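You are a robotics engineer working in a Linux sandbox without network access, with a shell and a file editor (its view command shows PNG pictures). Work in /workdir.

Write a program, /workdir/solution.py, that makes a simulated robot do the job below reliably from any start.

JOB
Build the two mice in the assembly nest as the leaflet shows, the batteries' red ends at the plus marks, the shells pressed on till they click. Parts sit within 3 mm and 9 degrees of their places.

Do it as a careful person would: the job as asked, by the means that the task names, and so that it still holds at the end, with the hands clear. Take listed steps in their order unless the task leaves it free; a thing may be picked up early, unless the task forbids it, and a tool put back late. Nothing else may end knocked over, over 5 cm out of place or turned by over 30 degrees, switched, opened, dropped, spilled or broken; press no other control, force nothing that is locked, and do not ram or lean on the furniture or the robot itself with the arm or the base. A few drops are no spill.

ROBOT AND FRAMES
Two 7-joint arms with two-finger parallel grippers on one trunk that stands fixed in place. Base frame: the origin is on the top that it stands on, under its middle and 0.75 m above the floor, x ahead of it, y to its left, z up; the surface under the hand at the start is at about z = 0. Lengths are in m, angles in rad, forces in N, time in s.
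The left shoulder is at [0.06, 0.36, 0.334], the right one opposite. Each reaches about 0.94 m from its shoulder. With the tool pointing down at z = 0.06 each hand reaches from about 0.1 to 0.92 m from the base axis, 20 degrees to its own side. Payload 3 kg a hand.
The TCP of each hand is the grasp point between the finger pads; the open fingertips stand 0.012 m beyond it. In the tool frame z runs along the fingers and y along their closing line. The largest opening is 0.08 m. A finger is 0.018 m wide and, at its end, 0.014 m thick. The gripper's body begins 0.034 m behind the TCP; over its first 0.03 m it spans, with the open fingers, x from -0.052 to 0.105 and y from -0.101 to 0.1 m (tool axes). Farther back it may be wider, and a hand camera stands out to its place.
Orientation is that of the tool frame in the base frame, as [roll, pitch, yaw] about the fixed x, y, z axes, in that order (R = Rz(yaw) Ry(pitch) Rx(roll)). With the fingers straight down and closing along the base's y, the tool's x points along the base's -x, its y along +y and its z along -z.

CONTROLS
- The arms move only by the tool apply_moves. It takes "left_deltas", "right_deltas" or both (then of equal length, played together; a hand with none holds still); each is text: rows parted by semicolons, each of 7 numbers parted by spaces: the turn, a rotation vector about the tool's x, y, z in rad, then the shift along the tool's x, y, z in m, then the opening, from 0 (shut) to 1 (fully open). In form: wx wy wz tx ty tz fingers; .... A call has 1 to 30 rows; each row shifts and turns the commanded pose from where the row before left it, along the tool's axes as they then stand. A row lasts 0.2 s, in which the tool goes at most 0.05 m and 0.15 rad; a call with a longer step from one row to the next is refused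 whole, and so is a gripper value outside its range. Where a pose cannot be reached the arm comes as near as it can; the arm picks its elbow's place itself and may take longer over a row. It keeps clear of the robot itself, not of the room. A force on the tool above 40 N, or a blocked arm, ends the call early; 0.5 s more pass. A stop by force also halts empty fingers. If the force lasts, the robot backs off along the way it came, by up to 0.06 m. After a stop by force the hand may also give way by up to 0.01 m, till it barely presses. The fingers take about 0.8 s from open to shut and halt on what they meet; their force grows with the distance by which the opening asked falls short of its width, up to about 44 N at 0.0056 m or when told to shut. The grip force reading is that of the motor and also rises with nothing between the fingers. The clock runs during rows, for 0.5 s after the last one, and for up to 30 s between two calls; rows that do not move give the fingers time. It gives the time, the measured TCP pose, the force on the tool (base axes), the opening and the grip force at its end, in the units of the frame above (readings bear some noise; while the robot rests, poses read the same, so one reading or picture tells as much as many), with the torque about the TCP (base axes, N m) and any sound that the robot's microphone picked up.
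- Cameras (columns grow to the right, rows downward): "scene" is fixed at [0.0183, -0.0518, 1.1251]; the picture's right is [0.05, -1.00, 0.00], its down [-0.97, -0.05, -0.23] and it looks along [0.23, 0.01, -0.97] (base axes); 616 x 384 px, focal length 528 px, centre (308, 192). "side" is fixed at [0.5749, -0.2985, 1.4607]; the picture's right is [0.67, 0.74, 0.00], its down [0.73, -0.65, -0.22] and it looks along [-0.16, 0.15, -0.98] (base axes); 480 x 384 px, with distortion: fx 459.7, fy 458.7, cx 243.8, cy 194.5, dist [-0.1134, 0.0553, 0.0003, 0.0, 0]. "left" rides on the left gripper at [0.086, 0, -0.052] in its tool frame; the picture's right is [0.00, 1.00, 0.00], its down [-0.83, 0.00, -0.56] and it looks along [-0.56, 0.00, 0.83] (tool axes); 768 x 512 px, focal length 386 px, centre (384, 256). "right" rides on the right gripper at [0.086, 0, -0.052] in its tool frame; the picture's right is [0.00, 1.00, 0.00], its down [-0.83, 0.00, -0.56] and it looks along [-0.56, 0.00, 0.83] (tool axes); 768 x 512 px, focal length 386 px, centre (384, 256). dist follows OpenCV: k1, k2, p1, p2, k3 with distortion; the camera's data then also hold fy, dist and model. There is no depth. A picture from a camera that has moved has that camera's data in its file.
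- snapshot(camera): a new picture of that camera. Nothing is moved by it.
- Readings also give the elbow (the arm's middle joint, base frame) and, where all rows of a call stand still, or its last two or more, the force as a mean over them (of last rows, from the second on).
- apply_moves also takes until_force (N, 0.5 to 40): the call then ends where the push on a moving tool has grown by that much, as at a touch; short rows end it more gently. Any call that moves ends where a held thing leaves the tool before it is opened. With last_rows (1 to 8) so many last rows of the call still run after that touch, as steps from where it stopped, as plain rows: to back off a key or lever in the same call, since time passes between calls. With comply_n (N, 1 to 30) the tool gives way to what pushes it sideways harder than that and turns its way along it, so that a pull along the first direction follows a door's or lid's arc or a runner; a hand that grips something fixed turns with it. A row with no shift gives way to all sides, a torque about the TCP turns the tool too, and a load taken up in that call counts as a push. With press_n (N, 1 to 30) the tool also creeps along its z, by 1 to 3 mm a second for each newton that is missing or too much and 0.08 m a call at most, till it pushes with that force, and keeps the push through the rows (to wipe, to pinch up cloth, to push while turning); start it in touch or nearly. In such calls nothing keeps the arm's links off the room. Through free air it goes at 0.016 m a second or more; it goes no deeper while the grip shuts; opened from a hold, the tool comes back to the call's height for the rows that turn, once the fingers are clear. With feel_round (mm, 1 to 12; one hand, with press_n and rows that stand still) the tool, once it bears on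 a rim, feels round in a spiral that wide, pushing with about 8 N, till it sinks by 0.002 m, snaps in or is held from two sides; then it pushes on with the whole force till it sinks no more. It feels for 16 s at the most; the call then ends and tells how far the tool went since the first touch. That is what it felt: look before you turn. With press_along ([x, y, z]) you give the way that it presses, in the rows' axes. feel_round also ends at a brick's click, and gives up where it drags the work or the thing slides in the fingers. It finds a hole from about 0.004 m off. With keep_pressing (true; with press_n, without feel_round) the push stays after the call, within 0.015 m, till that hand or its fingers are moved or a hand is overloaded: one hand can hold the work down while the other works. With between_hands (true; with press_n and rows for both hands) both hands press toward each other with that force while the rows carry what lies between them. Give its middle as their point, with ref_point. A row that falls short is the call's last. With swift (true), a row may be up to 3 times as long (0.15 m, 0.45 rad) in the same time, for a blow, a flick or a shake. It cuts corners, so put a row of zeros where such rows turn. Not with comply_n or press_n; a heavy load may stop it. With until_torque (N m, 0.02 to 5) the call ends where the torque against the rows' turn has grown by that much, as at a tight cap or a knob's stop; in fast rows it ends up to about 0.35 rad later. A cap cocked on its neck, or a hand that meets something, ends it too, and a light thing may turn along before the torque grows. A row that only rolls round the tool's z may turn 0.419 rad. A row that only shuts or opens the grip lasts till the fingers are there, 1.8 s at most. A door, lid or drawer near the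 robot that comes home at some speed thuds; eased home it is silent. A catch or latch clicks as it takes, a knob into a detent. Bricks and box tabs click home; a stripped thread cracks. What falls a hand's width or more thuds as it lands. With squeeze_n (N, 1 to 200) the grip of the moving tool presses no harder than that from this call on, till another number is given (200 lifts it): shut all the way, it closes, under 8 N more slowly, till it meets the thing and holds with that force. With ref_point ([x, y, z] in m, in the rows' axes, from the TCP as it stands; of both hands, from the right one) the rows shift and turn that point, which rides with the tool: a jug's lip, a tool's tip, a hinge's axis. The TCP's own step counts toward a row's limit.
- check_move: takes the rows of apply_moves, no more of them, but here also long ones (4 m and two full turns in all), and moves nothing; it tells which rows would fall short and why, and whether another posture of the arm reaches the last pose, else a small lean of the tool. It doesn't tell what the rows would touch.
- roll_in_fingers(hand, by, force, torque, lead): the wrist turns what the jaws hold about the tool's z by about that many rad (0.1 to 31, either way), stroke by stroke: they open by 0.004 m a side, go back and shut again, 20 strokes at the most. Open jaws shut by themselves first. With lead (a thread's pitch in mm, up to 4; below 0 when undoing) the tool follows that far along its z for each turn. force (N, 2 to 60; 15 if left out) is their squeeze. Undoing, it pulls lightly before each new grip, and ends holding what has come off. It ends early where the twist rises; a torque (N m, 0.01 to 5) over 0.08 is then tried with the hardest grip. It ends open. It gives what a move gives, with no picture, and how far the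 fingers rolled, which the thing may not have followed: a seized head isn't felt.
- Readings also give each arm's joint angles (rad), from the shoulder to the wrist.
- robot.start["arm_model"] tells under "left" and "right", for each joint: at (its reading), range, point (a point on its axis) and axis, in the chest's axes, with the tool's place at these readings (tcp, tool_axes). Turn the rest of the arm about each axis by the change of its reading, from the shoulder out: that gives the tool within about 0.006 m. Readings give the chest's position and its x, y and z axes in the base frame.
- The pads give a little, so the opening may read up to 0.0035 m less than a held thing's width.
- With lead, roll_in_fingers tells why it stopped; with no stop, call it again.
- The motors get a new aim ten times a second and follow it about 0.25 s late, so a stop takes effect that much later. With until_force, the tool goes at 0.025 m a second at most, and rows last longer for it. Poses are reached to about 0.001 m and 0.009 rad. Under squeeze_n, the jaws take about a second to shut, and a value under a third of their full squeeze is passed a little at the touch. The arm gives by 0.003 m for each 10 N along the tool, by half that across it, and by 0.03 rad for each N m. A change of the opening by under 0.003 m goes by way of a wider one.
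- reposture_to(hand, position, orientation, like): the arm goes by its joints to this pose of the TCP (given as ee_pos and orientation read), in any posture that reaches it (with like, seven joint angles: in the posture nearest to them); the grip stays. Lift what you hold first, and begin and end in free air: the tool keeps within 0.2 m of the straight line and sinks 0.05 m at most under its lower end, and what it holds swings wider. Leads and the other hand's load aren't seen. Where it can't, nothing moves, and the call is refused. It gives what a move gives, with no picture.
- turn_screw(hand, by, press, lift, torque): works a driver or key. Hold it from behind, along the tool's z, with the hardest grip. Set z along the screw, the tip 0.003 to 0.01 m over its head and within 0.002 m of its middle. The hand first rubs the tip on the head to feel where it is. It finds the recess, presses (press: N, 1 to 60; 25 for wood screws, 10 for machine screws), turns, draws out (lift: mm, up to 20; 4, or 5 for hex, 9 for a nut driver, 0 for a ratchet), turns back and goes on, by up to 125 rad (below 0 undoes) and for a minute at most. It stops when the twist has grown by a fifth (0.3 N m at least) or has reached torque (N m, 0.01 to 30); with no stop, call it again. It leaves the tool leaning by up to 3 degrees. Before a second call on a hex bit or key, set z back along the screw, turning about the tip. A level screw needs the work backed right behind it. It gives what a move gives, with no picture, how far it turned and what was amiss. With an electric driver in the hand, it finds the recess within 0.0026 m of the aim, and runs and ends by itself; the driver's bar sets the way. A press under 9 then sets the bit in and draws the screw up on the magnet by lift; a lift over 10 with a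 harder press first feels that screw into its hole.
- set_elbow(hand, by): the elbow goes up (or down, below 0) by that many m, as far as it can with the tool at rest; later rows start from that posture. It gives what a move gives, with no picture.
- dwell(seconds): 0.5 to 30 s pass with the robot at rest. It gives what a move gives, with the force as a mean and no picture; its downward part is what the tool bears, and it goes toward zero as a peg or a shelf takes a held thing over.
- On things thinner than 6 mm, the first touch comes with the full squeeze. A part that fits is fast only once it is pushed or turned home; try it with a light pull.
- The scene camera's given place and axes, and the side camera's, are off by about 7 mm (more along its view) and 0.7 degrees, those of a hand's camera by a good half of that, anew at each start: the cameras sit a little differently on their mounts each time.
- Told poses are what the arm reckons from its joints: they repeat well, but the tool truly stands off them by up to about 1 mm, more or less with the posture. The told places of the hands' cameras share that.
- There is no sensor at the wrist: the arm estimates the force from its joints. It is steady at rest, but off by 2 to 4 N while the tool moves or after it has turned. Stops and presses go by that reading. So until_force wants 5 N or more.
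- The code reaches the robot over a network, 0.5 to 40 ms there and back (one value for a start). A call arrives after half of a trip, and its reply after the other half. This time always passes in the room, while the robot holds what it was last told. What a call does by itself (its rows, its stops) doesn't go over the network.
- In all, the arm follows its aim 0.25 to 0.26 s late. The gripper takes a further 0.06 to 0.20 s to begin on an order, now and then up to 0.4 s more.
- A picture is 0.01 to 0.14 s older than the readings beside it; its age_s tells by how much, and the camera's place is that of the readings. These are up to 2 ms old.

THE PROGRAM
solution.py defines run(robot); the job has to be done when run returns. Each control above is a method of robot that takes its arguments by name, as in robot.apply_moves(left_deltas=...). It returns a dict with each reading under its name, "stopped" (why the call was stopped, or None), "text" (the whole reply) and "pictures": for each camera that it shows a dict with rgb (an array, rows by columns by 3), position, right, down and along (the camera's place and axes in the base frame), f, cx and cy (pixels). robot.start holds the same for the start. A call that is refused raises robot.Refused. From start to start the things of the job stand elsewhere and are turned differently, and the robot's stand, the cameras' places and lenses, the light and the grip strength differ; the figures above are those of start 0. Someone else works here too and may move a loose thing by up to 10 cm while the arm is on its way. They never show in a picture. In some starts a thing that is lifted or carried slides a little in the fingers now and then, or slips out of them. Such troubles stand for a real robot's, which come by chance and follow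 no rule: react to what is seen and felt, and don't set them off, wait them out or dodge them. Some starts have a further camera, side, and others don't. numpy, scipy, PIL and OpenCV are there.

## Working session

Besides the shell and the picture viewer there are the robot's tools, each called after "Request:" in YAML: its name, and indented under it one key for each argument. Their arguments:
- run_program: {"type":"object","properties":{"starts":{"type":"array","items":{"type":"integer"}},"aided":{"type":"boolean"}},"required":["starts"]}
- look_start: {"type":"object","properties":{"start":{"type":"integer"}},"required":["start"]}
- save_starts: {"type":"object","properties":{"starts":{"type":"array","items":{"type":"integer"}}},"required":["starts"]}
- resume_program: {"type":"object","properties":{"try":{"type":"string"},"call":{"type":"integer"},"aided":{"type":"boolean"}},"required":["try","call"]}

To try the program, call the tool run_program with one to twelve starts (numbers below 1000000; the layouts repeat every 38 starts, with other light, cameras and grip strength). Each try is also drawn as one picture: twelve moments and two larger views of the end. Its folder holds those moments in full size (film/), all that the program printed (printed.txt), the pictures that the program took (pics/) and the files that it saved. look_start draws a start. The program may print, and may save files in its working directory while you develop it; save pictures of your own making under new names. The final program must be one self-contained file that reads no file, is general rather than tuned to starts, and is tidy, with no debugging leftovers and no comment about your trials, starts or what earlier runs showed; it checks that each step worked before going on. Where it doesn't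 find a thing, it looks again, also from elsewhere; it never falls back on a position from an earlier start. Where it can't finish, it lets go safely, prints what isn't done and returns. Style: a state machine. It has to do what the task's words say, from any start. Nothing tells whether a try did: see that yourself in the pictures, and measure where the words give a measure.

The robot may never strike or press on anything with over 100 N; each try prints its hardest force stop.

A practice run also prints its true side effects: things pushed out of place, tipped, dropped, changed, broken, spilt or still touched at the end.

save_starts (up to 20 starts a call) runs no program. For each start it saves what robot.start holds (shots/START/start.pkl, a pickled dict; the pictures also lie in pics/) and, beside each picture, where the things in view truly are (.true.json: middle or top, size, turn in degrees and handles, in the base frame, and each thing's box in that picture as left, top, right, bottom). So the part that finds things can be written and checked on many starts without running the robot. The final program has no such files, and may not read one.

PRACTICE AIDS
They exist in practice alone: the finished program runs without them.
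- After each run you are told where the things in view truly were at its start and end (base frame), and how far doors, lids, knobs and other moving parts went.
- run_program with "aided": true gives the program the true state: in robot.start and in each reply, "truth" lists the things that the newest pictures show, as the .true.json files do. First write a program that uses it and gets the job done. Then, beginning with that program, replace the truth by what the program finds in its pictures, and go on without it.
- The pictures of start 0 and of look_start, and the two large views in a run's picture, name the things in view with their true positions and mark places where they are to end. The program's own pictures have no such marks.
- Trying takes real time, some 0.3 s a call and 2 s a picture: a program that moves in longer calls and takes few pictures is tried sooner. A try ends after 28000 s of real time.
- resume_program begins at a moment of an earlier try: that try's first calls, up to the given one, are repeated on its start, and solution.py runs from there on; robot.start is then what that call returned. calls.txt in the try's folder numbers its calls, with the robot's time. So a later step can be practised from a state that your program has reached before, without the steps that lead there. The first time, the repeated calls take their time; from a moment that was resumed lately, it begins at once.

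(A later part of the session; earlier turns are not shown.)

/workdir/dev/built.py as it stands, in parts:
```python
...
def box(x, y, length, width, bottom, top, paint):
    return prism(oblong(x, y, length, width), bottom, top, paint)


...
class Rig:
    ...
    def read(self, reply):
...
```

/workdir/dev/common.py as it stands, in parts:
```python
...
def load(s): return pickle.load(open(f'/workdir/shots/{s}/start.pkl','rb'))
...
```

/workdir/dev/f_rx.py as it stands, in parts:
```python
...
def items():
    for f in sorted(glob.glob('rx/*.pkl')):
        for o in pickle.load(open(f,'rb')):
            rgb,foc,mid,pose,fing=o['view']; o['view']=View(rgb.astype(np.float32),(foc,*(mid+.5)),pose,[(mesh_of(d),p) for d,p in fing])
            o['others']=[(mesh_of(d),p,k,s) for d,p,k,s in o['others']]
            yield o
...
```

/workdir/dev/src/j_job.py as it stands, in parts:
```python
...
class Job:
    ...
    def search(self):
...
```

Request:
run_program:
  starts: [1001,1004,1007,1010,1013,1016,1019,1022,1025,1028,1031,1034]
  aided: false

```text
start 1001: the program ran to its end; ended at 982 s after 540 calls; force stops 0; side effects: none; picture: runs/035_start1001/film.png
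truly, at the start (base frame, m): white mouse base middle [0.284, 0.365, 0.008], turned -59.0 degrees; circuit board middle [0.15, 0.076, 0.009], turned -42.0 degrees; scroll wheel middle [0.197, 0.134, 0.026], turned -63.0 degrees; red-tipped battery middle [0.436, -0.105, 0.013], turned 145.0 degrees; small receiver middle [0.202, -0.186, 0.009], turned 133.0 degrees; blue mouse base middle [0.381, -0.215, 0.008], turned -73.0 degrees; circuit board middle [0.167, -0.267, 0.009], turned 16.0 degrees; scroll wheel middle [0.266, -0.271, 0.026], turned -90.0 degrees; red-tipped battery middle [0.192, -0.032, 0.005], turned -62.0 degrees; small receiver middle [0.487, -0.159, 0.009], turned -175.0 degrees; white button shell middle [0.53, 0.338, 0.015], turned 13.0 degrees; white battery cover middle [0.408, 0.113, 0.015], turned 17.0 degrees; blue button shell middle [0.383, -0.347, 0.015], turned -174.0 degrees; blue battery cover middle [0.561, -0.405, 0.015], turned 165.0 degrees; leaflet middle [0.619, -0.06, 0.133], turned -90.0 degrees; parts holder middle [0.266, -0.271, 0.014], turned -90.0 degrees
truly, at the end (base frame, m): white mouse base middle [0.365, -0.005, 0.028], turned -90.0 degrees; circuit board middle [0.385, -0.004, 0.039], turned -90.0 degrees; scroll wheel middle [0.393, -0.004, 0.045], turned -90.0 degrees; red-tipped battery middle [0.35, -0.116, 0.033], turned -89.0 degrees; small receiver middle [0.331, -0.116, 0.037], turned 91.0 degrees; blue mouse base middle [0.366, -0.115, 0.028], turned -89.0 degrees; circuit board middle [0.386, -0.115, 0.039], turned -89.0 degrees; scroll wheel middle [0.394, -0.115, 0.045], turned -90.0 degrees; red-tipped battery middle [0.349, -0.005, 0.033], turned -90.0 degrees; white button shell middle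 [0.393, -0.005, 0.042], turned -90.0 degrees; white battery cover middle [0.339, -0.005, 0.042], turned -90.0 degrees; blue button shell middle [0.393, -0.115, 0.042], turned -89.0 degrees; blue battery cover middle [0.34, -0.116, 0.042], turned -89.0 degrees
The white mouse has its white base.
Setback in GRASP: the blue base doesn't show where it lay
Setback in EXAMINE: the blue base seems to lie elsewhere
The blue mouse has its blue base.
The white mouse has its circuit board.
Setback in GRASP: the left arm was stopped: it fell short
Setback in ALIGN: the circuit board has shifted in the fingers
The blue mouse has its circuit board.
The white mouse has its wheel.
The blue mouse has its wheel.
The white mouse has its battery.
The blue mouse has its battery.
The blue mouse has its receiver.
The white mouse has its receiver.
The white mouse has its white button shell.
Setback in GRASP: the left arm was stopped: stopped in row 6 (left hand): the held thing left the tool; the commanded pose is now the measured one
The blue mouse has its blue button shell.
The white mouse has its white battery cover.
The blue mouse has its blue battery cover.
Both mice are built.

start 1004: the program ran to its end; ended at 957 s after 527 calls; force stops 0; side effects: none; picture: runs/035_start1004/film.png
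truly, at the start (base frame, m): white mouse base middle [0.41, 0.225, 0.008], turned -94.0 degrees; circuit board middle [0.193, 0.185, 0.009], turned 108.0 degrees; scroll wheel middle [0.295, 0.274, 0.026], turned -86.0 degrees; red-tipped battery middle [0.197, 0.019, 0.005], turned 175.0 degrees; small receiver middle [0.198, 0.314, 0.009], turned -55.0 degrees; blue mouse base middle [0.409, -0.105, 0.008], turned -84.0 degrees; circuit board middle [0.251, -0.045, 0.009], turned -58.0 degrees; scroll wheel middle [0.281, -0.209, 0.026], turned -90.0 degrees; red-tipped battery middle [0.215, -0.194, 0.005], turned 74.0 degrees; small receiver middle [0.461, -0.279, 0.009], turned 110.0 degrees; white button shell middle [0.42, 0.354, 0.015], turned 141.0 degrees; white battery cover middle [0.277, 0.419, 0.015], turned 30.0 degrees; blue button shell middle [0.396, -0.19, 0.015], turned -26.0 degrees; blue battery cover middle [0.573, -0.342, 0.015], turned 163.0 degrees; leaflet middle [0.6, 0.054, 0.133], turned -84.0 degrees; parts holder middle [0.28, -0.209, 0.014], turned -90.0 degrees
truly, at the end (base frame, m): white mouse base middle [0.366, 0.096, 0.028], turned -91.0 degrees; circuit board middle [0.386, 0.095, 0.039], turned -91.0 degrees; scroll wheel middle [0.394, 0.095, 0.045], turned -91.0 degrees; red-tipped battery middle [0.35, 0.096, 0.033], turned -91.0 degrees; small receiver middle [0.332, 0.096, 0.037], turned 89.0 degrees; blue mouse base middle [0.365, -0.015, 0.028], turned -89.0 degrees; circuit board middle [0.384, -0.014, 0.039], turned -89.0 degrees; scroll wheel middle [0.392, -0.015, 0.045], turned -89.0 degrees; red-tipped battery middle [0.349, -0.016, 0.033], turned -89.0 degrees; small receiver middle [0.33, -0.016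, 0.037], turned 91.0 degrees; white button shell middle [0.393, 0.095, 0.042], turned -90.0 degrees; white battery cover middle [0.34, 0.096, 0.042], turned -91.0 degrees; blue button shell middle [0.392, -0.015, 0.042], turned -89.0 degrees; blue battery cover middle [0.339, -0.015, 0.042], turned -89.0 degrees
Setback in ALIGN: the blue base has shifted in the fingers
The blue mouse has its blue base.
The white mouse has its white base.
Setback in GRASP: the circuit board doesn't show where it lay
Setback in EXAMINE: the circuit board seems to lie elsewhere
The white mouse has its circuit board.
The blue mouse has its circuit board.
The blue mouse has its wheel.
The white mouse has its wheel.
Setback in ALIGN: the left arm was stopped: stopped (left hand): the held thing left the tool; the commanded pose is now the measured one
The blue mouse has its battery.
The white mouse has its battery.
The blue mouse has its receiver.
The white mouse has its receiver.
The blue mouse has its blue button shell.
The white mouse has its white button shell.
The blue mouse has its blue battery cover.
The white mouse has its white battery cover.
Both mice are built.

start 1007: the program ran to its end; ended at 874 s after 478 calls; force stops 0; side effects: none; picture: runs/035_start1007/film.png
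truly, at the start (base frame, m): white mouse base middle [0.297, 0.261, 0.008], turned -104.0 degrees; circuit board middle [0.186, 0.038, 0.009], turned 152.0 degrees; scroll wheel middle [0.167, 0.208, 0.026], turned -98.0 degrees; red-tipped battery middle [0.483, 0.109, 0.005], turned -105.0 degrees; small receiver middle [0.346, 0.195, 0.009], turned -157.0 degrees; blue mouse base middle [0.513, -0.245, 0.008], turned 14.0 degrees; circuit board middle [0.486, 0.051, 0.009], turned 163.0 degrees; scroll wheel middle [0.258, -0.221, 0.026], turned -103.0 degrees; red-tipped battery middle [0.295, -0.416, 0.005], turned 59.0 degrees; small receiver middle [0.235, -0.02, 0.009], turned 171.0 degrees; white button shell middle [0.458, 0.245, 0.015], turned -64.0 degrees; white battery cover middle [0.345, 0.479, 0.015], turned 109.0 degrees; blue button shell middle [0.387, -0.255, 0.015], turned -93.0 degrees; blue battery cover middle [0.449, -0.401, 0.015], turned -57.0 degrees; leaflet middle [0.619, 0.04, 0.133], turned -90.0 degrees
truly, at the end (base frame, m): white mouse base middle [0.366, 0.096, 0.028], turned -92.0 degrees; circuit board middle [0.385, -0.015, 0.039], turned -92.0 degrees; scroll wheel middle [0.394, 0.095, 0.045], turned -92.0 degrees; red-tipped battery middle [0.35, 0.096, 0.033], turned -92.0 degrees; blue mouse base middle [0.366, -0.015, 0.028], turned -91.0 degrees; circuit board middle [0.386, 0.096, 0.039], turned -91.0 degrees; scroll wheel middle [0.394, -0.016, 0.045], turned -91.0 degrees; red-tipped battery middle [0.35, -0.014, 0.033], turned -91.0 degrees; white button shell middle [0.393, 0.095, 0.042], turned -91.0 degrees; white battery cover middle [0.34, 0.097, 0.042], turned -91.0 degrees; blue button shell middle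 [0.393, -0.015, 0.042], turned -90.0 degrees; blue battery cover middle [0.34, -0.014, 0.042], turned -91.0 degrees
The white mouse has its white base.
The blue mouse has its blue base.
The blue mouse has its circuit board.
The white mouse has its circuit board.
The blue mouse has its wheel.
The white mouse has its wheel.
The blue mouse has its battery.
The white mouse has its battery.
The white mouse has its receiver.
The blue mouse has its receiver.
The white mouse has its white button shell.
The blue mouse has its blue button shell.
The blue mouse has its blue battery cover.
The white mouse has its white battery cover.
Both mice are built.

start 1010: the program ran to its end; ended at 1001 s after 554 calls; force stops 0; side effects: none; picture: runs/035_start1010/film.png
truly, at the start (base frame, m): white mouse base middle [0.329, 0.263, 0.008], turned -127.0 degrees; circuit board middle [0.247, 0.494, 0.009], turned -25.0 degrees; scroll wheel middle [0.173, 0.301, 0.026], turned -86.0 degrees; red-tipped battery middle [0.19, 0.069, 0.005], turned -111.0 degrees; small receiver middle [0.419, 0.232, 0.009], turned 111.0 degrees; blue mouse base middle [0.225, -0.394, 0.008], turned 59.0 degrees; circuit board middle [0.32, -0.046, 0.013], turned 149.0 degrees; scroll wheel middle [0.231, -0.15, 0.026], turned -93.0 degrees; red-tipped battery middle [0.325, -0.152, 0.005], turned -136.0 degrees; small receiver middle [0.157, 0.026, 0.009], turned 11.0 degrees; white button shell middle [0.376, 0.376, 0.015], turned -24.0 degrees; white battery cover middle [0.272, 0.386, 0.015], turned 30.0 degrees; blue button shell middle [0.429, -0.107, 0.015], turned 80.0 degrees; blue battery cover middle [0.057, -0.108, 0.015], turned 158.0 degrees; leaflet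 middle [0.542, 0.159, 0.133], turned -89.0 degrees; parts holder middle [0.173, 0.301, 0.014], turned -86.0 degrees
truly, at the end (base frame, m): white mouse base middle [0.316, 0.146, 0.028], turned -91.0 degrees; circuit board middle [0.336, 0.145, 0.039], turned -91.0 degrees; scroll wheel middle [0.344, 0.145, 0.045], turned -91.0 degrees; red-tipped battery middle [0.298, 0.035, 0.033], turned -89.0 degrees; small receiver middle [0.279, 0.034, 0.037], turned 91.0 degrees; blue mouse base middle [0.314, 0.035, 0.028], turned -89.0 degrees; circuit board middle [0.333, 0.035, 0.039], turned -89.0 degrees; scroll wheel middle [0.341, 0.036, 0.045], turned -89.0 degrees; red-tipped battery middle [0.3, 0.145, 0.033], turned -91.0 degrees; small receiver middle [0.281, 0.146, 0.037], turned -91.0 degrees; white button shell middle [0.344, 0.145, 0.043], turned -93.0 degrees; white battery cover middle [0.291, 0.148, 0.042], turned -92.0 degrees; blue button shell middle [0.341, 0.036, 0.042], turned -88.0 degrees; blue battery cover middle [0.288, 0.034, 0.042], turned -89.0 degrees
The white mouse has its white base.
Setback in ALIGN: the blue base has shifted in the fingers
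The blue mouse has its blue base.
The blue mouse has its circuit board.
The white mouse has its circuit board.
The blue mouse has its wheel.
The white mouse has its wheel.
The blue mouse has its battery.
The white mouse has its battery.
The blue mouse has its receiver.
The white mouse has its receiver.
The white mouse has its white button shell.
The blue mouse has its blue button shell.
The blue mouse has its blue battery cover.
The white mouse has its white battery cover.
Both mice are built.

start 1013: the program ran to its end; ended at 951 s after 518 calls; force stops 0; side effects: none; picture: runs/035_start1013/film.png
truly, at the start (base frame, m): white mouse base middle [0.431, 0.227, 0.008], turned -1.0 degrees; circuit board middle [0.418, 0.046, 0.017], turned 111.0 degrees; scroll wheel middle [0.222, 0.267, 0.026], turned -117.0 degrees; red-tipped battery middle [0.231, 0.031, 0.005], turned -132.0 degrees; blue mouse base middle [0.12, 0.073, 0.008], turned 176.0 degrees; circuit board middle [0.314, -0.094, 0.013], turned 43.0 degrees; scroll wheel middle [0.28, -0.205, 0.026], turned -90.0 degrees; red-tipped battery middle [0.289, -0.353, 0.005], turned -54.0 degrees; white button shell middle [0.596, 0.335, 0.015], turned -136.0 degrees; white battery cover middle [0.324, 0.428, 0.015], turned -79.0 degrees; blue button shell middle [0.428, -0.166, 0.015], turned 173.0 degrees; blue battery cover middle [0.388, -0.341, 0.015], turned -10.0 degrees; leaflet middle [0.591, -0.031, 0.133], turned -91.0 degrees; parts holder middle [0.28, -0.205, 0.014], turned -90.0 degrees; parts holder middle [0.221, 0.267, 0.014], turned -117.0 degrees
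truly, at the end (base frame, m): white mouse base middle [0.364, 0.095, 0.028], turned -91.0 degrees; circuit board middle [0.386, -0.016, 0.039], turned -89.0 degrees; scroll wheel middle [0.392, 0.094, 0.045], turned -91.0 degrees; red-tipped battery middle [0.349, 0.095, 0.033], turned -91.0 degrees; blue mouse base middle [0.366, -0.016, 0.028], turned -88.0 degrees; circuit board middle [0.384, 0.094, 0.039], turned -91.0 degrees; scroll wheel middle [0.394, -0.015, 0.045], turned -89.0 degrees; red-tipped battery middle [0.351, -0.016, 0.033], turned -88.0 degrees; white button shell middle [0.392, 0.094, 0.042], turned -91.0 degrees; white battery cover middle [0.338, 0.095, 0.042], turned -91.0 degrees; blue button shell middle [0.393, -0.015, 0.042], turned -89.0 degrees; blue battery cover middle [0.34, -0.016, 0.042], turned -89.0 degrees
The white mouse has its white base.
The blue mouse has its blue base.
The white mouse has its circuit board.
The blue mouse has its circuit board.
The blue mouse has its wheel.
The white mouse has its wheel.
The blue mouse has its battery.
The white mouse has its battery.
The blue mouse has its receiver.
The white mouse has its receiver.
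The white mouse has its white button shell.
The blue mouse has its blue button shell.
The blue mouse has its blue battery cover.
The white mouse has its white battery cover.
Both mice are built.

start 1016: the program ran to its end; ended at 1086 s after 602 calls; force stops 0; side effects: none; picture: runs/035_start1016/film.png
truly, at the start (base frame, m): white mouse base middle [0.189, -0.282, 0.008], turned 51.0 degrees; circuit board middle [0.403, -0.06, 0.009], turned 14.0 degrees; scroll wheel middle [0.172, -0.034, 0.026], turned -118.0 degrees; red-tipped battery middle [0.388, 0.039, 0.005], turned -69.0 degrees; small receiver middle [0.399, 0.087, 0.009], turned 71.0 degrees; blue mouse base middle [0.353, -0.711, 0.008], turned 43.0 degrees; circuit board middle [0.486, -0.304, 0.009], turned 87.0 degrees; scroll wheel middle [0.371, -0.479, 0.026], turned -114.0 degrees; red-tipped battery middle [0.327, -0.252, 0.013], turned -3.0 degrees; white button shell middle [0.475, -0.044, 0.015], turned -10.0 degrees; white battery cover middle [0.259, 0.116, 0.015], turned 16.0 degrees; blue button shell middle [0.545, -0.574, 0.015], turned -23.0 degrees; blue battery cover middle [0.15, -0.48, 0.015], turned 93.0 degrees; parts holder middle [0.371, -0.479, 0.014], turned -114.0 degrees; leaflet middle [0.619, -0.26, 0.133], turned -90.0 degrees
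truly, at the end (base frame, m): white mouse base middle [0.365, -0.206, 0.028], turned -89.0 degrees; circuit board middle [0.384, -0.316, 0.039], turned -90.0 degrees; scroll wheel middle [0.392, -0.205, 0.045], turned -90.0 degrees; red-tipped battery middle [0.349, -0.206, 0.033], turned -89.0 degrees; blue mouse base middle [0.365, -0.316, 0.028], turned -90.0 degrees; circuit board middle [0.384, -0.206, 0.039], turned -89.0 degrees; scroll wheel middle [0.392, -0.316, 0.045], turned -89.0 degrees; red-tipped battery middle [0.349, -0.316, 0.033], turned -90.0 degrees; white button shell middle [0.392, -0.205, 0.042], turned -90.0 degrees; white battery cover middle [0.339, -0.206, 0.042], turned -89.0 degrees; blue button shell middle [0.392, -0.316, 0.042], turned -90.0 degrees; blue battery cover middle [0.339, -0.316, 0.042], turned -90.0 degrees
Setback in GRASP: the blue base doesn't show where it lay
Setback in EXAMINE: the blue base seems to lie elsewhere
The blue mouse has its blue base.
The white mouse has its white base.
The white mouse has its circuit board.
The blue mouse has its circuit board.
The white mouse has its wheel.
The blue mouse has its wheel.
The white mouse has its battery.
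The blue mouse has its battery.
The white mouse has its receiver.
The blue mouse has its receiver.
The blue mouse has its blue button shell.
Setback in GRASP: the fingers stopped 5 mm above the white button shell
The white mouse has its white button shell.
The white mouse has its white battery cover.
The blue mouse has its blue battery cover.
Both mice are built.

start 1019: the program ran to its end; ended at 954 s after 528 calls; force stops 0; side effects: none; picture: runs/035_start1019/film.png
truly, at the start (base frame, m): white mouse base middle [0.351, 0.101, 0.008], turned -99.0 degrees; circuit board middle [0.368, 0.202, 0.009], turned 158.0 degrees; scroll wheel middle [0.153, 0.082, 0.026], turned -124.0 degrees; red-tipped battery middle [0.478, 0.026, 0.005], turned 86.0 degrees; small receiver middle [0.59, 0.333, 0.009], turned 63.0 degrees; blue mouse base middle [0.427, -0.225, 0.008], turned -100.0 degrees; circuit board middle [0.27, -0.009, 0.013], turned 95.0 degrees; scroll wheel middle [0.266, -0.335, 0.026], turned -83.0 degrees; red-tipped battery middle [0.381, -0.047, 0.013], turned 149.0 degrees; small receiver middle [0.226, -0.101, 0.009], turned -167.0 degrees; white button shell middle [0.469, 0.218, 0.015], turned -172.0 degrees; white battery cover middle [0.355, 0.309, 0.015], turned -26.0 degrees; blue button shell middle [0.145, -0.078, 0.015], turned 66.0 degrees; blue battery cover middle [0.476, -0.388, 0.015], turned 87.0 degrees; leaflet middle [0.612, -0.079, 0.133], turned -92.0 degrees; parts holder middle [0.266, -0.335, 0.014], turned -83.0 degrees
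truly, at the end (base frame, m): white mouse base middle [0.366, -0.004, 0.028], turned -92.0 degrees; circuit board middle [0.385, -0.005, 0.039], turned -92.0 degrees; scroll wheel middle [0.393, -0.005, 0.045], turned -92.0 degrees; red-tipped battery middle [0.349, -0.115, 0.033], turned -90.0 degrees; small receiver middle [0.33, -0.115, 0.037], turned -90.0 degrees; blue mouse base middle [0.365, -0.115, 0.028], turned -90.0 degrees; circuit board middle [0.384, -0.115, 0.039], turned -90.0 degrees; scroll wheel middle [0.392, -0.114, 0.045], turned -91.0 degrees; red-tipped battery middle [0.35, -0.004, 0.033], turned -91.0 degrees; small receiver middle [0.331, -0.004, 0.037], turned -92.0 degrees; white button shell middle [0.393, -0.005, 0.042], turned -92.0 degrees; white battery cover middle [0.34, -0.003, 0.042], turned -91.0 degrees; blue button shell middle [0.392, -0.115, 0.042], turned -90.0 degrees; blue battery cover middle [0.339, -0.115, 0.042], turned -90.0 degrees
Setback in LOWER: the blue base came to rest +8.4 mm off its height
The blue mouse has its blue base.
The white mouse has its white base.
The white mouse has its circuit board.
Setback in GRASP: the circuit board doesn't show where it lay
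Setback in EXAMINE: the circuit board seems to lie elsewhere
The blue mouse has its circuit board.
The blue mouse has its wheel.
The white mouse has its wheel.
The white mouse has its battery.
The blue mouse has its battery.
The blue mouse has its receiver.
The white mouse has its receiver.
The white mouse has its white button shell.
The blue mouse has its blue button shell.
The blue mouse has its blue battery cover.
The white mouse has its white battery cover.
Both mice are built.

start 1022: the program ran to its end; ended at 903 s after 498 calls; force stops 0; side effects: none; picture: runs/035_start1022/film.png
truly, at the start (base frame, m): white mouse base middle [0.532, 0.086, 0.008], turned 43.0 degrees; circuit board middle [0.446, 0.293, 0.009], turned 98.0 degrees; scroll wheel middle [0.293, 0.049, 0.026], turned -91.0 degrees; red-tipped battery middle [0.15, 0.083, 0.005], turned -121.0 degrees; small receiver middle [0.275, 0.15, 0.004], turned 88.0 degrees; blue mouse base middle [0.201, -0.132, 0.008], turned -147.0 degrees; circuit board middle [0.241, -0.555, 0.009], turned 108.0 degrees; scroll wheel middle [0.227, -0.323, 0.026], turned -90.0 degrees; red-tipped battery middle [0.46, -0.419, 0.005], turned 41.0 degrees; white button shell middle [0.419, 0.05, 0.015], turned 14.0 degrees; white battery cover middle [0.335, 0.246, 0.015], turned -5.0 degrees; blue button shell middle [0.441, -0.341, 0.015], turned -47.0 degrees; blue battery cover middle [0.498, -0.493, 0.015], turned 19.0 degrees; leaflet middle [0.609, -0.209, 0.133], turned -87.0 degrees; parts holder middle [0.293, 0.049, 0.014], turned -91.0 degrees; parts holder middle [0.227, -0.323, 0.014], turned -90.0 degrees
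truly, at the end (base frame, m): white mouse base middle [0.366, -0.105, 0.028], turned -90.0 degrees; circuit board middle [0.385, -0.105, 0.039], turned -90.0 degrees; scroll wheel middle [0.393, -0.104, 0.045], turned -91.0 degrees; red-tipped battery middle [0.35, -0.105, 0.033], turned -90.0 degrees; small receiver middle [0.331, -0.105, 0.037], turned 90.0 degrees; blue mouse base middle [0.365, -0.215, 0.028], turned -90.0 degrees; circuit board middle [0.384, -0.216, 0.039], turned -90.0 degrees; scroll wheel middle [0.392, -0.216, 0.045], turned -89.0 degrees; red-tipped battery middle [0.35, -0.216, 0.033], turned -91.0 degrees; white button shell middle [0.393, -0.105, 0.042], turned -89.0 degrees; white battery cover middle [0.34, -0.105, 0.042], turned -89.0 degrees; blue button shell middle [0.393, -0.215, 0.042], turned -90.0 degrees; blue battery cover middle [0.339, -0.215, 0.042], turned -90.0 degrees
The blue mouse has its blue base.
Setback in GRASP: the white base doesn't show where it lay
Setback in EXAMINE: the white base seems to lie elsewhere
The white mouse has its white base.
The white mouse has its circuit board.
The blue mouse has its circuit board.
The white mouse has its wheel.
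The blue mouse has its wheel.
The blue mouse has its battery.
The white mouse has its battery.
The blue mouse has its receiver.
The white mouse has its receiver.
The white mouse has its white button shell.
The blue mouse has its blue button shell.
The white mouse has its white battery cover.
The blue mouse has its blue battery cover.
Both mice are built.

start 1025: the program ran to its end; ended at 931 s after 514 calls; force stops 0; side effects: none; picture: runs/035_start1025/film.png
truly, at the start (base frame, m): white mouse base middle [0.412, 0.119, 0.008], turned -89.0 degrees; circuit board middle [0.178, 0.161, 0.009], turned 148.0 degrees; scroll wheel middle [0.27, 0.191, 0.026], turned -88.0 degrees; red-tipped battery middle [0.394, 0.264, 0.005], turned -107.0 degrees; small receiver middle [0.175, -0.116, 0.009], turned 7.0 degrees; blue mouse base middle [0.497, -0.371, 0.008], turned 14.0 degrees; circuit board middle [0.368, 0.022, 0.024], turned 90.0 degrees; scroll wheel middle [0.325, -0.318, 0.026], turned -88.0 degrees; red-tipped battery middle [0.194, -0.405, 0.005], turned -39.0 degrees; small receiver middle [0.24, -0.197, 0.009], turned 88.0 degrees; white button shell middle [0.388, 0.335, 0.015], turned -9.0 degrees; white battery cover middle [0.221, 0.343, 0.015], turned 15.0 degrees; blue button shell middle [0.25, -0.131, 0.015], turned -20.0 degrees; blue battery cover middle [0.39, -0.48, 0.015], turned 140.0 degrees; leaflet middle [0.611, -0.043, 0.133], turned -88.0 degrees; parts holder middle [0.325, -0.318, 0.014], turned -88.0 degrees
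truly, at the end (base frame, m): white mouse base middle [0.366, -0.006, 0.028], turned -88.0 degrees; circuit board middle [0.384, -0.115, 0.039], turned -90.0 degrees; scroll wheel middle [0.394, -0.005, 0.045], turned -88.0 degrees; red-tipped battery middle [0.35, -0.006, 0.033], turned -88.0 degrees; small receiver middle [0.331, -0.007, 0.037], turned 92.0 degrees; blue mouse base middle [0.364, -0.116, 0.028], turned -90.0 degrees; circuit board middle [0.386, -0.006, 0.039], turned -88.0 degrees; scroll wheel middle [0.392, -0.116, 0.045], turned -90.0 degrees; red-tipped battery middle [0.348, -0.115, 0.033], turned -90.0 degrees; small receiver middle [0.329, -0.115, 0.037], turned 90.0 degrees; white button shell middle [0.393, -0.005, 0.042], turned -89.0 degrees; white battery cover middle [0.34, -0.007, 0.042], turned -89.0 degrees; blue button shell middle [0.392, -0.116, 0.041], turned -89.0 degrees; blue battery cover middle [0.338, -0.115, 0.042], turned -90.0 degrees
The blue mouse has its blue base.
The white mouse has its white base.
The white mouse has its circuit board.
The blue mouse has its circuit board.
The white mouse has its wheel.
The blue mouse has its wheel.
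The white mouse has its battery.
The blue mouse has its battery.
The white mouse has its receiver.
The blue mouse has its receiver.
Setback in GRASP: the right arm was stopped: stopped in row 6 (right hand): the held thing left the tool; the commanded pose is now the measured one
The white mouse has its white button shell.
The blue mouse has its blue button shell.
The blue mouse has its blue battery cover.
The white mouse has its white battery cover.
Both mice are built.

start 1028: the program ran to its end; ended at 805 s after 449 calls; force stops 0; side effects: none; picture: runs/035_start1028/film.png
truly, at the start (base frame, m): white mouse base middle [0.443, 0.104, 0.008], turned -101.0 degrees; circuit board middle [0.283, 0.299, 0.022], turned -153.0 degrees; scroll wheel middle [0.271, 0.216, 0.026], turned -90.0 degrees; red-tipped battery middle [0.486, 0.32, 0.005], turned -136.0 degrees; small receiver middle [0.07, 0.164, 0.009], turned 98.0 degrees; blue mouse base middle [0.213, -0.048, 0.008], turned 3.0 degrees; circuit board middle [0.391, -0.254, 0.009], turned -109.0 degrees; scroll wheel middle [0.183, -0.231, 0.026], turned -90.0 degrees; red-tipped battery middle [0.307, -0.202, 0.005], turned -158.0 degrees; small receiver middle [0.281, -0.292, 0.009], turned -28.0 degrees; white button shell middle [0.502, 0.244, 0.015], turned -167.0 degrees; white battery cover middle [0.362, 0.227, 0.015], turned 75.0 degrees; blue button shell middle [0.435, -0.366, 0.015], turned -86.0 degrees; blue battery cover middle [0.448, -0.455, 0.015], turned 173.0 degrees; leaflet middle [0.619, -0.06, 0.133], turned -90.0 degrees
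truly, at the end (base frame, m): white mouse base middle [0.366, -0.005, 0.028], turned -89.0 degrees; circuit board middle [0.385, -0.005, 0.039], turned -89.0 degrees; scroll wheel middle [0.393, -0.005, 0.045], turned -89.0 degrees; red-tipped battery middle [0.35, -0.006, 0.033], turned -89.0 degrees; small receiver middle [0.331, -0.006, 0.037], turned 91.0 degrees; blue mouse base middle [0.366, -0.115, 0.028], turned -90.0 degrees; circuit board middle [0.386, -0.115, 0.039], turned -90.0 degrees; scroll wheel middle [0.393, -0.115, 0.045], turned -89.0 degrees; red-tipped battery middle [0.35, -0.115, 0.033], turned -90.0 degrees; small receiver middle [0.331, -0.115, 0.037], turned 90.0 degrees; white button shell middle [0.393, -0.005, 0.042], turned -88.0 degrees; white battery cover middle [0.34, -0.006, 0.042], turned -88.0 degrees; blue button shell middle [0.393, -0.115, 0.043], turned -90.0 degrees; blue battery cover middle [0.339, -0.115, 0.042], turned -90.0 degrees
The blue mouse has its blue base.
The white mouse has its white base.
The blue mouse has its circuit board.
The white mouse has its circuit board.
The white mouse has its wheel.
The blue mouse has its wheel.
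The white mouse has its battery.
The blue mouse has its battery.
The blue mouse has its receiver.
The white mouse has its receiver.
The white mouse has its white button shell.
The blue mouse has its blue button shell.
The blue mouse has its blue battery cover.
The white mouse has its white battery cover.
Both mice are built.

start 1031: the program ran to its end; ended at 1120 s after 619 calls; force stops 0; side effects: none; picture: runs/035_start1031/film.png
truly, at the start (base frame, m): white mouse base middle [0.086, 0.177, 0.008], turned -174.0 degrees; circuit board middle [0.225, 0.288, 0.015], turned 14.0 degrees; scroll wheel middle [0.284, 0.36, 0.026], turned -92.0 degrees; red-tipped battery middle [0.488, 0.14, 0.005], turned -99.0 degrees; small receiver middle [0.468, 0.369, 0.009], turned -34.0 degrees; blue mouse base middle [0.191, 0.089, 0.008], turned -32.0 degrees; circuit board middle [0.174, -0.012, 0.009], turned -17.0 degrees; scroll wheel middle [0.297, -0.096, 0.026], turned -86.0 degrees; red-tipped battery middle [0.196, -0.221, 0.005], turned 78.0 degrees; small receiver middle [0.457, -0.022, 0.009], turned -31.0 degrees; white button shell middle [0.425, 0.292, 0.015], turned 23.0 degrees; white battery cover middle [0.342, 0.567, 0.015], turned 30.0 degrees; blue button shell middle [0.436, -0.08, 0.015], turned 24.0 degrees; blue battery cover middle [0.392, -0.201, 0.015], turned -94.0 degrees; leaflet middle [0.619, 0.14, 0.133], turned -90.0 degrees; parts holder middle [0.284, 0.36, 0.014], turned -92.0 degrees
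truly, at the end (base frame, m): white mouse base middle [0.365, 0.196, 0.028], turned -91.0 degrees; circuit board middle [0.384, 0.196, 0.039], turned -91.0 degrees; scroll wheel middle [0.392, 0.196, 0.045], turned -91.0 degrees; red-tipped battery middle [0.349, 0.196, 0.033], turned -91.0 degrees; small receiver middle [0.33, 0.197, 0.037], turned -91.0 degrees; blue mouse base middle [0.364, 0.086, 0.028], turned -90.0 degrees; circuit board middle [0.384, 0.087, 0.039], turned -89.0 degrees; scroll wheel middle [0.392, 0.086, 0.045], turned -89.0 degrees; red-tipped battery middle [0.348, 0.085, 0.033], turned -90.0 degrees; small receiver middle [0.329, 0.085, 0.037], turned -90.0 degrees; white button shell middle [0.393, 0.196, 0.043], turned -91.0 degrees; white battery cover middle [0.339, 0.196, 0.042], turned -92.0 degrees; blue button shell middle [0.392, 0.086, 0.042], turned -90.0 degrees; blue battery cover middle [0.338, 0.086, 0.042], turned -90.0 degrees
The blue mouse has its blue base.
The white mouse has its white base.
The blue mouse has its circuit board.
The white mouse has its circuit board.
The blue mouse has its wheel.
The white mouse has its wheel.
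Setback in ALIGN: the battery has left the fingers
Setback in SEARCH: the left arm was stopped: stopped (left hand): the held thing left the tool; the commanded pose is now the measured one
The blue mouse has its battery.
Setback in ALIGN: the right arm was stopped: stopped (right hand): the held thing left the tool; the commanded pose is now the measured one
Setback in ALIGN: the battery has left the fingers
The white mouse has its battery.
The blue mouse has its receiver.
The white mouse has its receiver.
Setback in ALIGN: the blue button shell has shifted in the fingers
The blue mouse has its blue button shell.
The white mouse has its white button shell.
The blue mouse has its blue battery cover.
The white mouse has its white battery cover.
Both mice are built.

start 1034: the program ran to its end; ended at 999 s after 542 calls; force stops 0; side effects: none; picture: runs/035_start1034/film.png
truly, at the start (base frame, m): white mouse base middle [0.357, 0.157, 0.008], turned -73.0 degrees; circuit board middle [0.192, 0.096, 0.009], turned 51.0 degrees; scroll wheel middle [0.21, 0.252, 0.026], turned -71.0 degrees; red-tipped battery middle [0.312, 0.273, 0.005], turned 177.0 degrees; blue mouse base middle [0.408, -0.183, 0.008], turned 17.0 degrees; circuit board middle [0.181, -0.031, 0.009], turned -115.0 degrees; scroll wheel middle [0.295, -0.272, 0.026], turned -87.0 degrees; red-tipped battery middle [0.177, -0.081, 0.005], turned -62.0 degrees; small receiver middle [0.49, -0.045, 0.009], turned -141.0 degrees; white button shell middle [0.477, 0.223, 0.015], turned 176.0 degrees; white battery cover middle [0.411, 0.4, 0.015], turned -21.0 degrees; blue button shell middle [0.393, -0.312, 0.015], turned 143.0 degrees; blue battery cover middle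 [0.35, -0.443, 0.015], turned 84.0 degrees; leaflet middle [0.619, -0.01, 0.133], turned -90.0 degrees; parts holder middle [0.209, 0.252, 0.014], turned -71.0 degrees; parts holder middle [0.294, -0.272, 0.014], turned -87.0 degrees
truly, at the end (base frame, m): white mouse base middle [0.365, 0.045, 0.028], turned -89.0 degrees; circuit board middle [0.385, -0.065, 0.039], turned -90.0 degrees; scroll wheel middle [0.392, 0.046, 0.045], turned -89.0 degrees; red-tipped battery middle [0.348, 0.044, 0.033], turned -89.0 degrees; blue mouse base middle [0.366, -0.065, 0.028], turned -90.0 degrees; circuit board middle [0.384, 0.045, 0.039], turned -89.0 degrees; scroll wheel middle [0.393, -0.065, 0.045], turned -90.0 degrees; red-tipped battery middle [0.351, -0.065, 0.033], turned -90.0 degrees; white button shell middle [0.392, 0.045, 0.042], turned -89.0 degrees; white battery cover middle [0.338, 0.045, 0.042], turned -90.0 degrees; blue button shell middle [0.394, -0.065, 0.042], turned -90.0 degrees; blue battery cover middle [0.34, -0.065, 0.042], turned -90.0 degrees
The blue mouse has its blue base.
The white mouse has its white base.
The white mouse has its circuit board.
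The blue mouse has its circuit board.
The blue mouse has its wheel.
The white mouse has its wheel.
The white mouse has its battery.
The blue mouse has its battery.
Setback in ALIGN: the receiver has left the fingers
Setback in SEARCH: the right arm was stopped: stopped (right hand): the held thing left the tool; the commanded pose is now the measured one
The blue mouse has its receiver.
The white mouse has its receiver.
The blue mouse has its blue button shell.
The white mouse has its white button shell.
Setback in ALIGN: the white battery cover has shifted in the fingers
The white mouse has its white battery cover.
The blue mouse has its blue battery cover.
Both mice are built.
```

```bash
cd /workdir; cmp solution.py dev/plain_035.py && echo same; ls runs/035_start1001 runs/035_start1001/film | head -40; ls runs/035_start1001/pics | head -6; ls runs/035_start1001/pics | wc -l; sed -n 1,3p runs/035_start1001/calls.txt | cut -c1-250; for d in runs/035_*; do echo $d $(grep -ci "snap\b\|click" $d/calls.txt); done; grep -i "snap\b\|click" runs/035_start1001/calls.txt | head -3 | cut -c1-300
```

```text
same
runs/035_start1001:
calls.txt
film
film.png
pics
printed.txt
solution.py

runs/035_start1001/film:
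00_0s.png
01_64s.png
02_91s.png
03_130s.png
04_191s.png
05_240s.png
06_337s.png
07_417s.png
08_575s.png
09_794s.png
10_881s.png
11_982s.png
000_left.json
000_left.png
000_right.json
000_right.png
000_scene.json
000_scene.png
212
1 1.0 s apply_moves
2 2.4 s apply_moves
3 4.8 s reposture_to
runs/035_start1001 0
runs/035_start1004 0
runs/035_start1007 0
runs/035_start1010 0
runs/035_start1013 0
runs/035_start1016 0
runs/035_start1019 0
runs/035_start1022 0
runs/035_start1025 0
runs/035_start1028 0
runs/035_start1031 0
runs/035_start1034 0
```

View /workdir/runs/035_start1034/film.png

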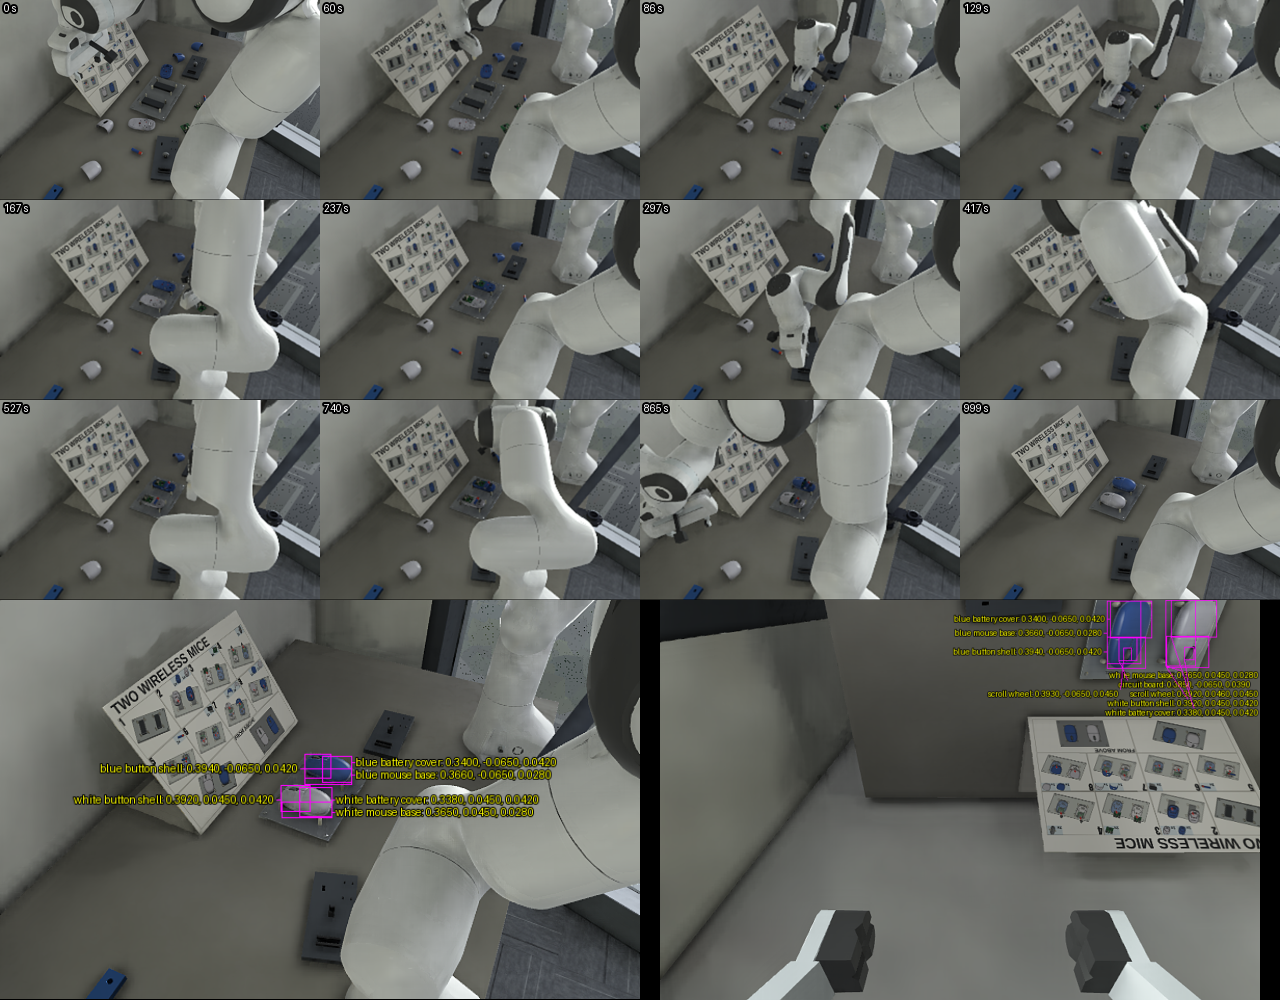

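```bash
cd /workdir/dev; export OMP_NUM_THREADS=1; ls ../runs/035_start1001/pics | sed -n '7,14p'; cat ../runs/035_start1001/pics/$(ls ../runs/035_start1001/pics | grep json | tail -1) | cut -c1-500; echo; cat > v_end.py <<'E'
"""last open view of each mouse's rear half, from a plain run's pictures"""
import glob,json,sys,numpy as np,cv2
B={1001:(365,-5,366,-115),1004:(366,96,365,-15),1007:(366,96,366,-15),1010:(316,146,314,35),1013:(364,95,366,-16),1016:(365,-206,365,-316),
   1019:(366,-4,365,-115),1022:(366,-105,365,-215),1025:(366,-6,364,-116),1028:(366,-5,366,-115),1031:(365,196,364,86),1034:(365,45,366,-65)}
tiles=[]
for n,b in B.items():
    for name,(x,y) in zip('wb',(b[:2],b[2:])):
        for f in sorted(glob.glob('/workdir/runs/035_start%d/pics/*.json'%n))[::-1]:
            c=json.load(open(f)); c=c.get('camera',c) if 'position' not in c else c
            Rm=np.array([c['right'],c['down'],c['along']]); P=np.array(c['position'])
            def pr(p): l=(np.array(p)/1e3-P)@Rm.T; return l[...,:2]/l[...,2:]*c['f']+(c['cx'],c['cy']),l[...,2]
            q,d=pr([(x-50,y+30,32),(x-50,y-30,32),(x+2,y-30,32),(x+2,y+30,32)])
            if d.min()<.03 or d.max()>.25 or q.min()<0 or (q>(767,511)).any(): continue
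            im=cv2.imread(f[:-4]+'png'); px=lambda p:np.median(cv2.getRectSubPix(im,(5,5),tuple(map(float,pr(p)[0]))).reshape(-1,3),0)
            ends=[px((x-16,y+s*15,37)) for s in(1,-1)]
            if max(e[2]-e[1] for e in ends)<35 or max(e[0]-e[2] for e in ends)<25: continue   # battery must show, whichever way round
            H=cv2.getPerspectiveTransform(q.astype(np.float32),np.float32([(0,185),(213,185),(213,0),(0,0)]))
            t=cv2.warpPerspective(im,H,(213,185),flags=cv2.INTER_CUBIC); t=np.clip(t*(120/np.median(t))**.6,0,255).astype(np.uint8)
            cv2.putText(t,'%d%s %s'%(n,name,f.split('/')[-1][:3]),(2,14),0,.5,(0,255,255),1); tiles.append(t); break
        else: tiles.append(np.zeros((185,213,3),np.uint8)); print('none',n,name)
cv2.imwrite('/workdir/v/end035.png',np.vstack([np.hstack(tiles[i:i+6]) for i in range(0,24,6)]))
E
python v_end.py
```

```text
000_side.json
000_side.png
006_left.json
006_left.png
009_left.json
009_left.png
012_left.json
012_left.png
{"position": [0.4421, -0.1124, 0.1245], "right": [0.0193, -0.9998, 0.0079], "down": [-0.8202, -0.0114, 0.572], "along": [-0.5717, -0.0175, -0.8203], "f": 385.6, "cx": 384.0, "cy": 256.0, "age_s": 0.03}

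none 1022 w
```

View /workdir/v/end035.png

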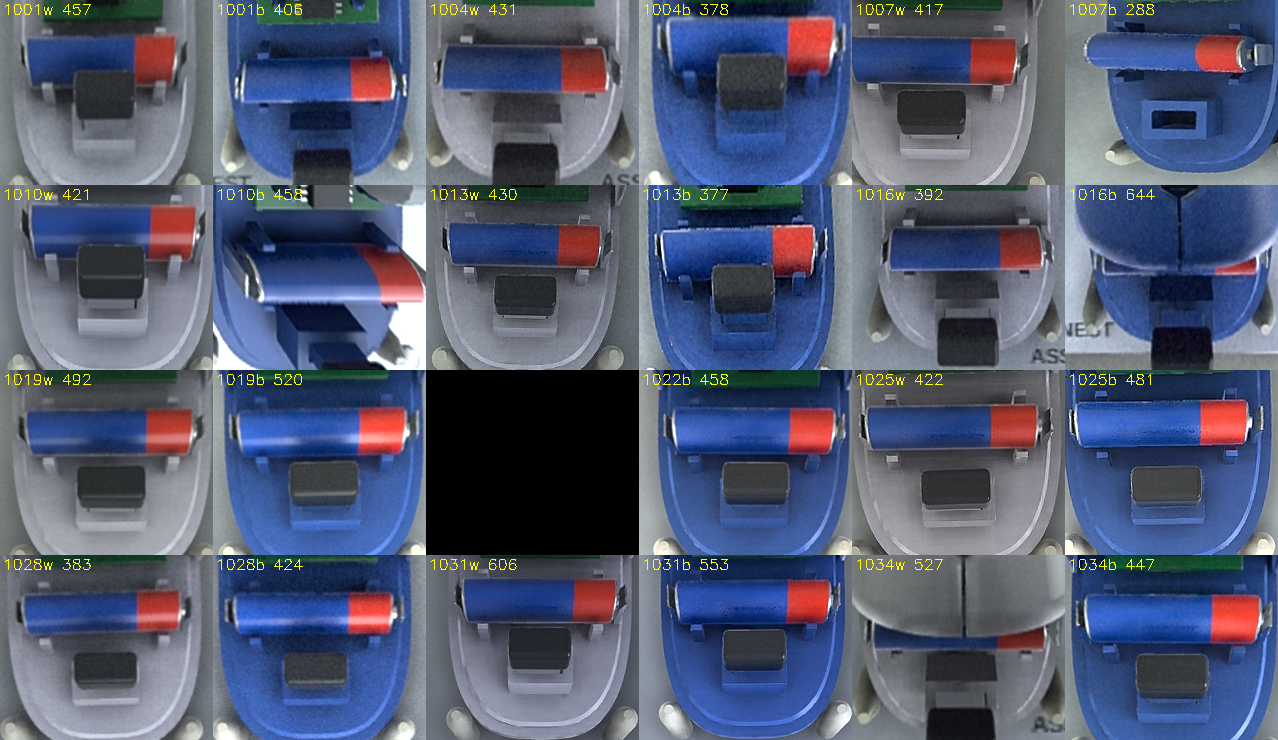

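```bash
cd /workdir/dev; export OMP_NUM_THREADS=1; cat > v_end2.py <<'E'
import glob,json,numpy as np,cv2,re
exec(re.search(r'B=\{.*?\}',open('v_end.py').read(),re.S)[0])
def views(n,x,y,z,box,dmax):
    for f in sorted(glob.glob('/workdir/runs/035_start%d/pics/*.json'%n)):
        c=json.load(open(f)); Rm=np.array([c['right'],c['down'],c['along']]); P=np.array(c['position'])
        l=(np.array([(x+box[0],y+30,z),(x+box[0],y-30,z),(x+box[1],y-30,z),(x+box[1],y+30,z)])/1e3-P)@Rm.T
        q=l[:,:2]/l[:,2:]*c['f']+(c['cx'],c['cy'])
        if l[:,2].min()<.03 or l[:,2].max()>dmax or q.min()<-15 or (q>(782,526)).any(): continue
        h=int((box[1]-box[0])*213/60); H=cv2.getPerspectiveTransform(q.astype(np.float32),np.float32([(0,h),(213,h),(213,0),(0,0)]))
        t=cv2.warpPerspective(cv2.imread(f[:-4]+'png'),H,(213,h),flags=cv2.INTER_CUBIC); yield f.split('/')[-1][:3],np.clip(t*(120/np.median(t))**.6,0,255).astype(np.uint8)
def tag(t,s): t=t.copy(); cv2.putText(t,s,(2,14),0,.5,(0,255,255),1); return t
T=[]
for n,b in B.items():
    for name,(x,y) in zip('wb',(b[:2],b[2:])):
        k,t=next(views(n,x,y,28,(-30,0),.16)); 
        c=[(k,t) for k,t in views(n,x,y,28,(-30,0),.16)][:3]; k,t=c[min(1,len(c)-1)]
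        T.append(tag(t,'%d%s %s'%(n,name,k)))
rows=[np.hstack(T[i:i+6]) for i in range(0,24,6)]
for n,x,y in((1007,366,-15),(1022,366,-105)):
    V=[tag(t,'%d %s'%(n,k)) for k,t in views(n,x,y,34,(-54,-2),.2)][-6:]; V+=[V[0]*0]*(6-len(V)); rows.append(np.hstack(V))
cv2.imwrite('/workdir/v/end035b.png',np.vstack(rows))
E
python v_end2.py
```

```text
(no output)
```

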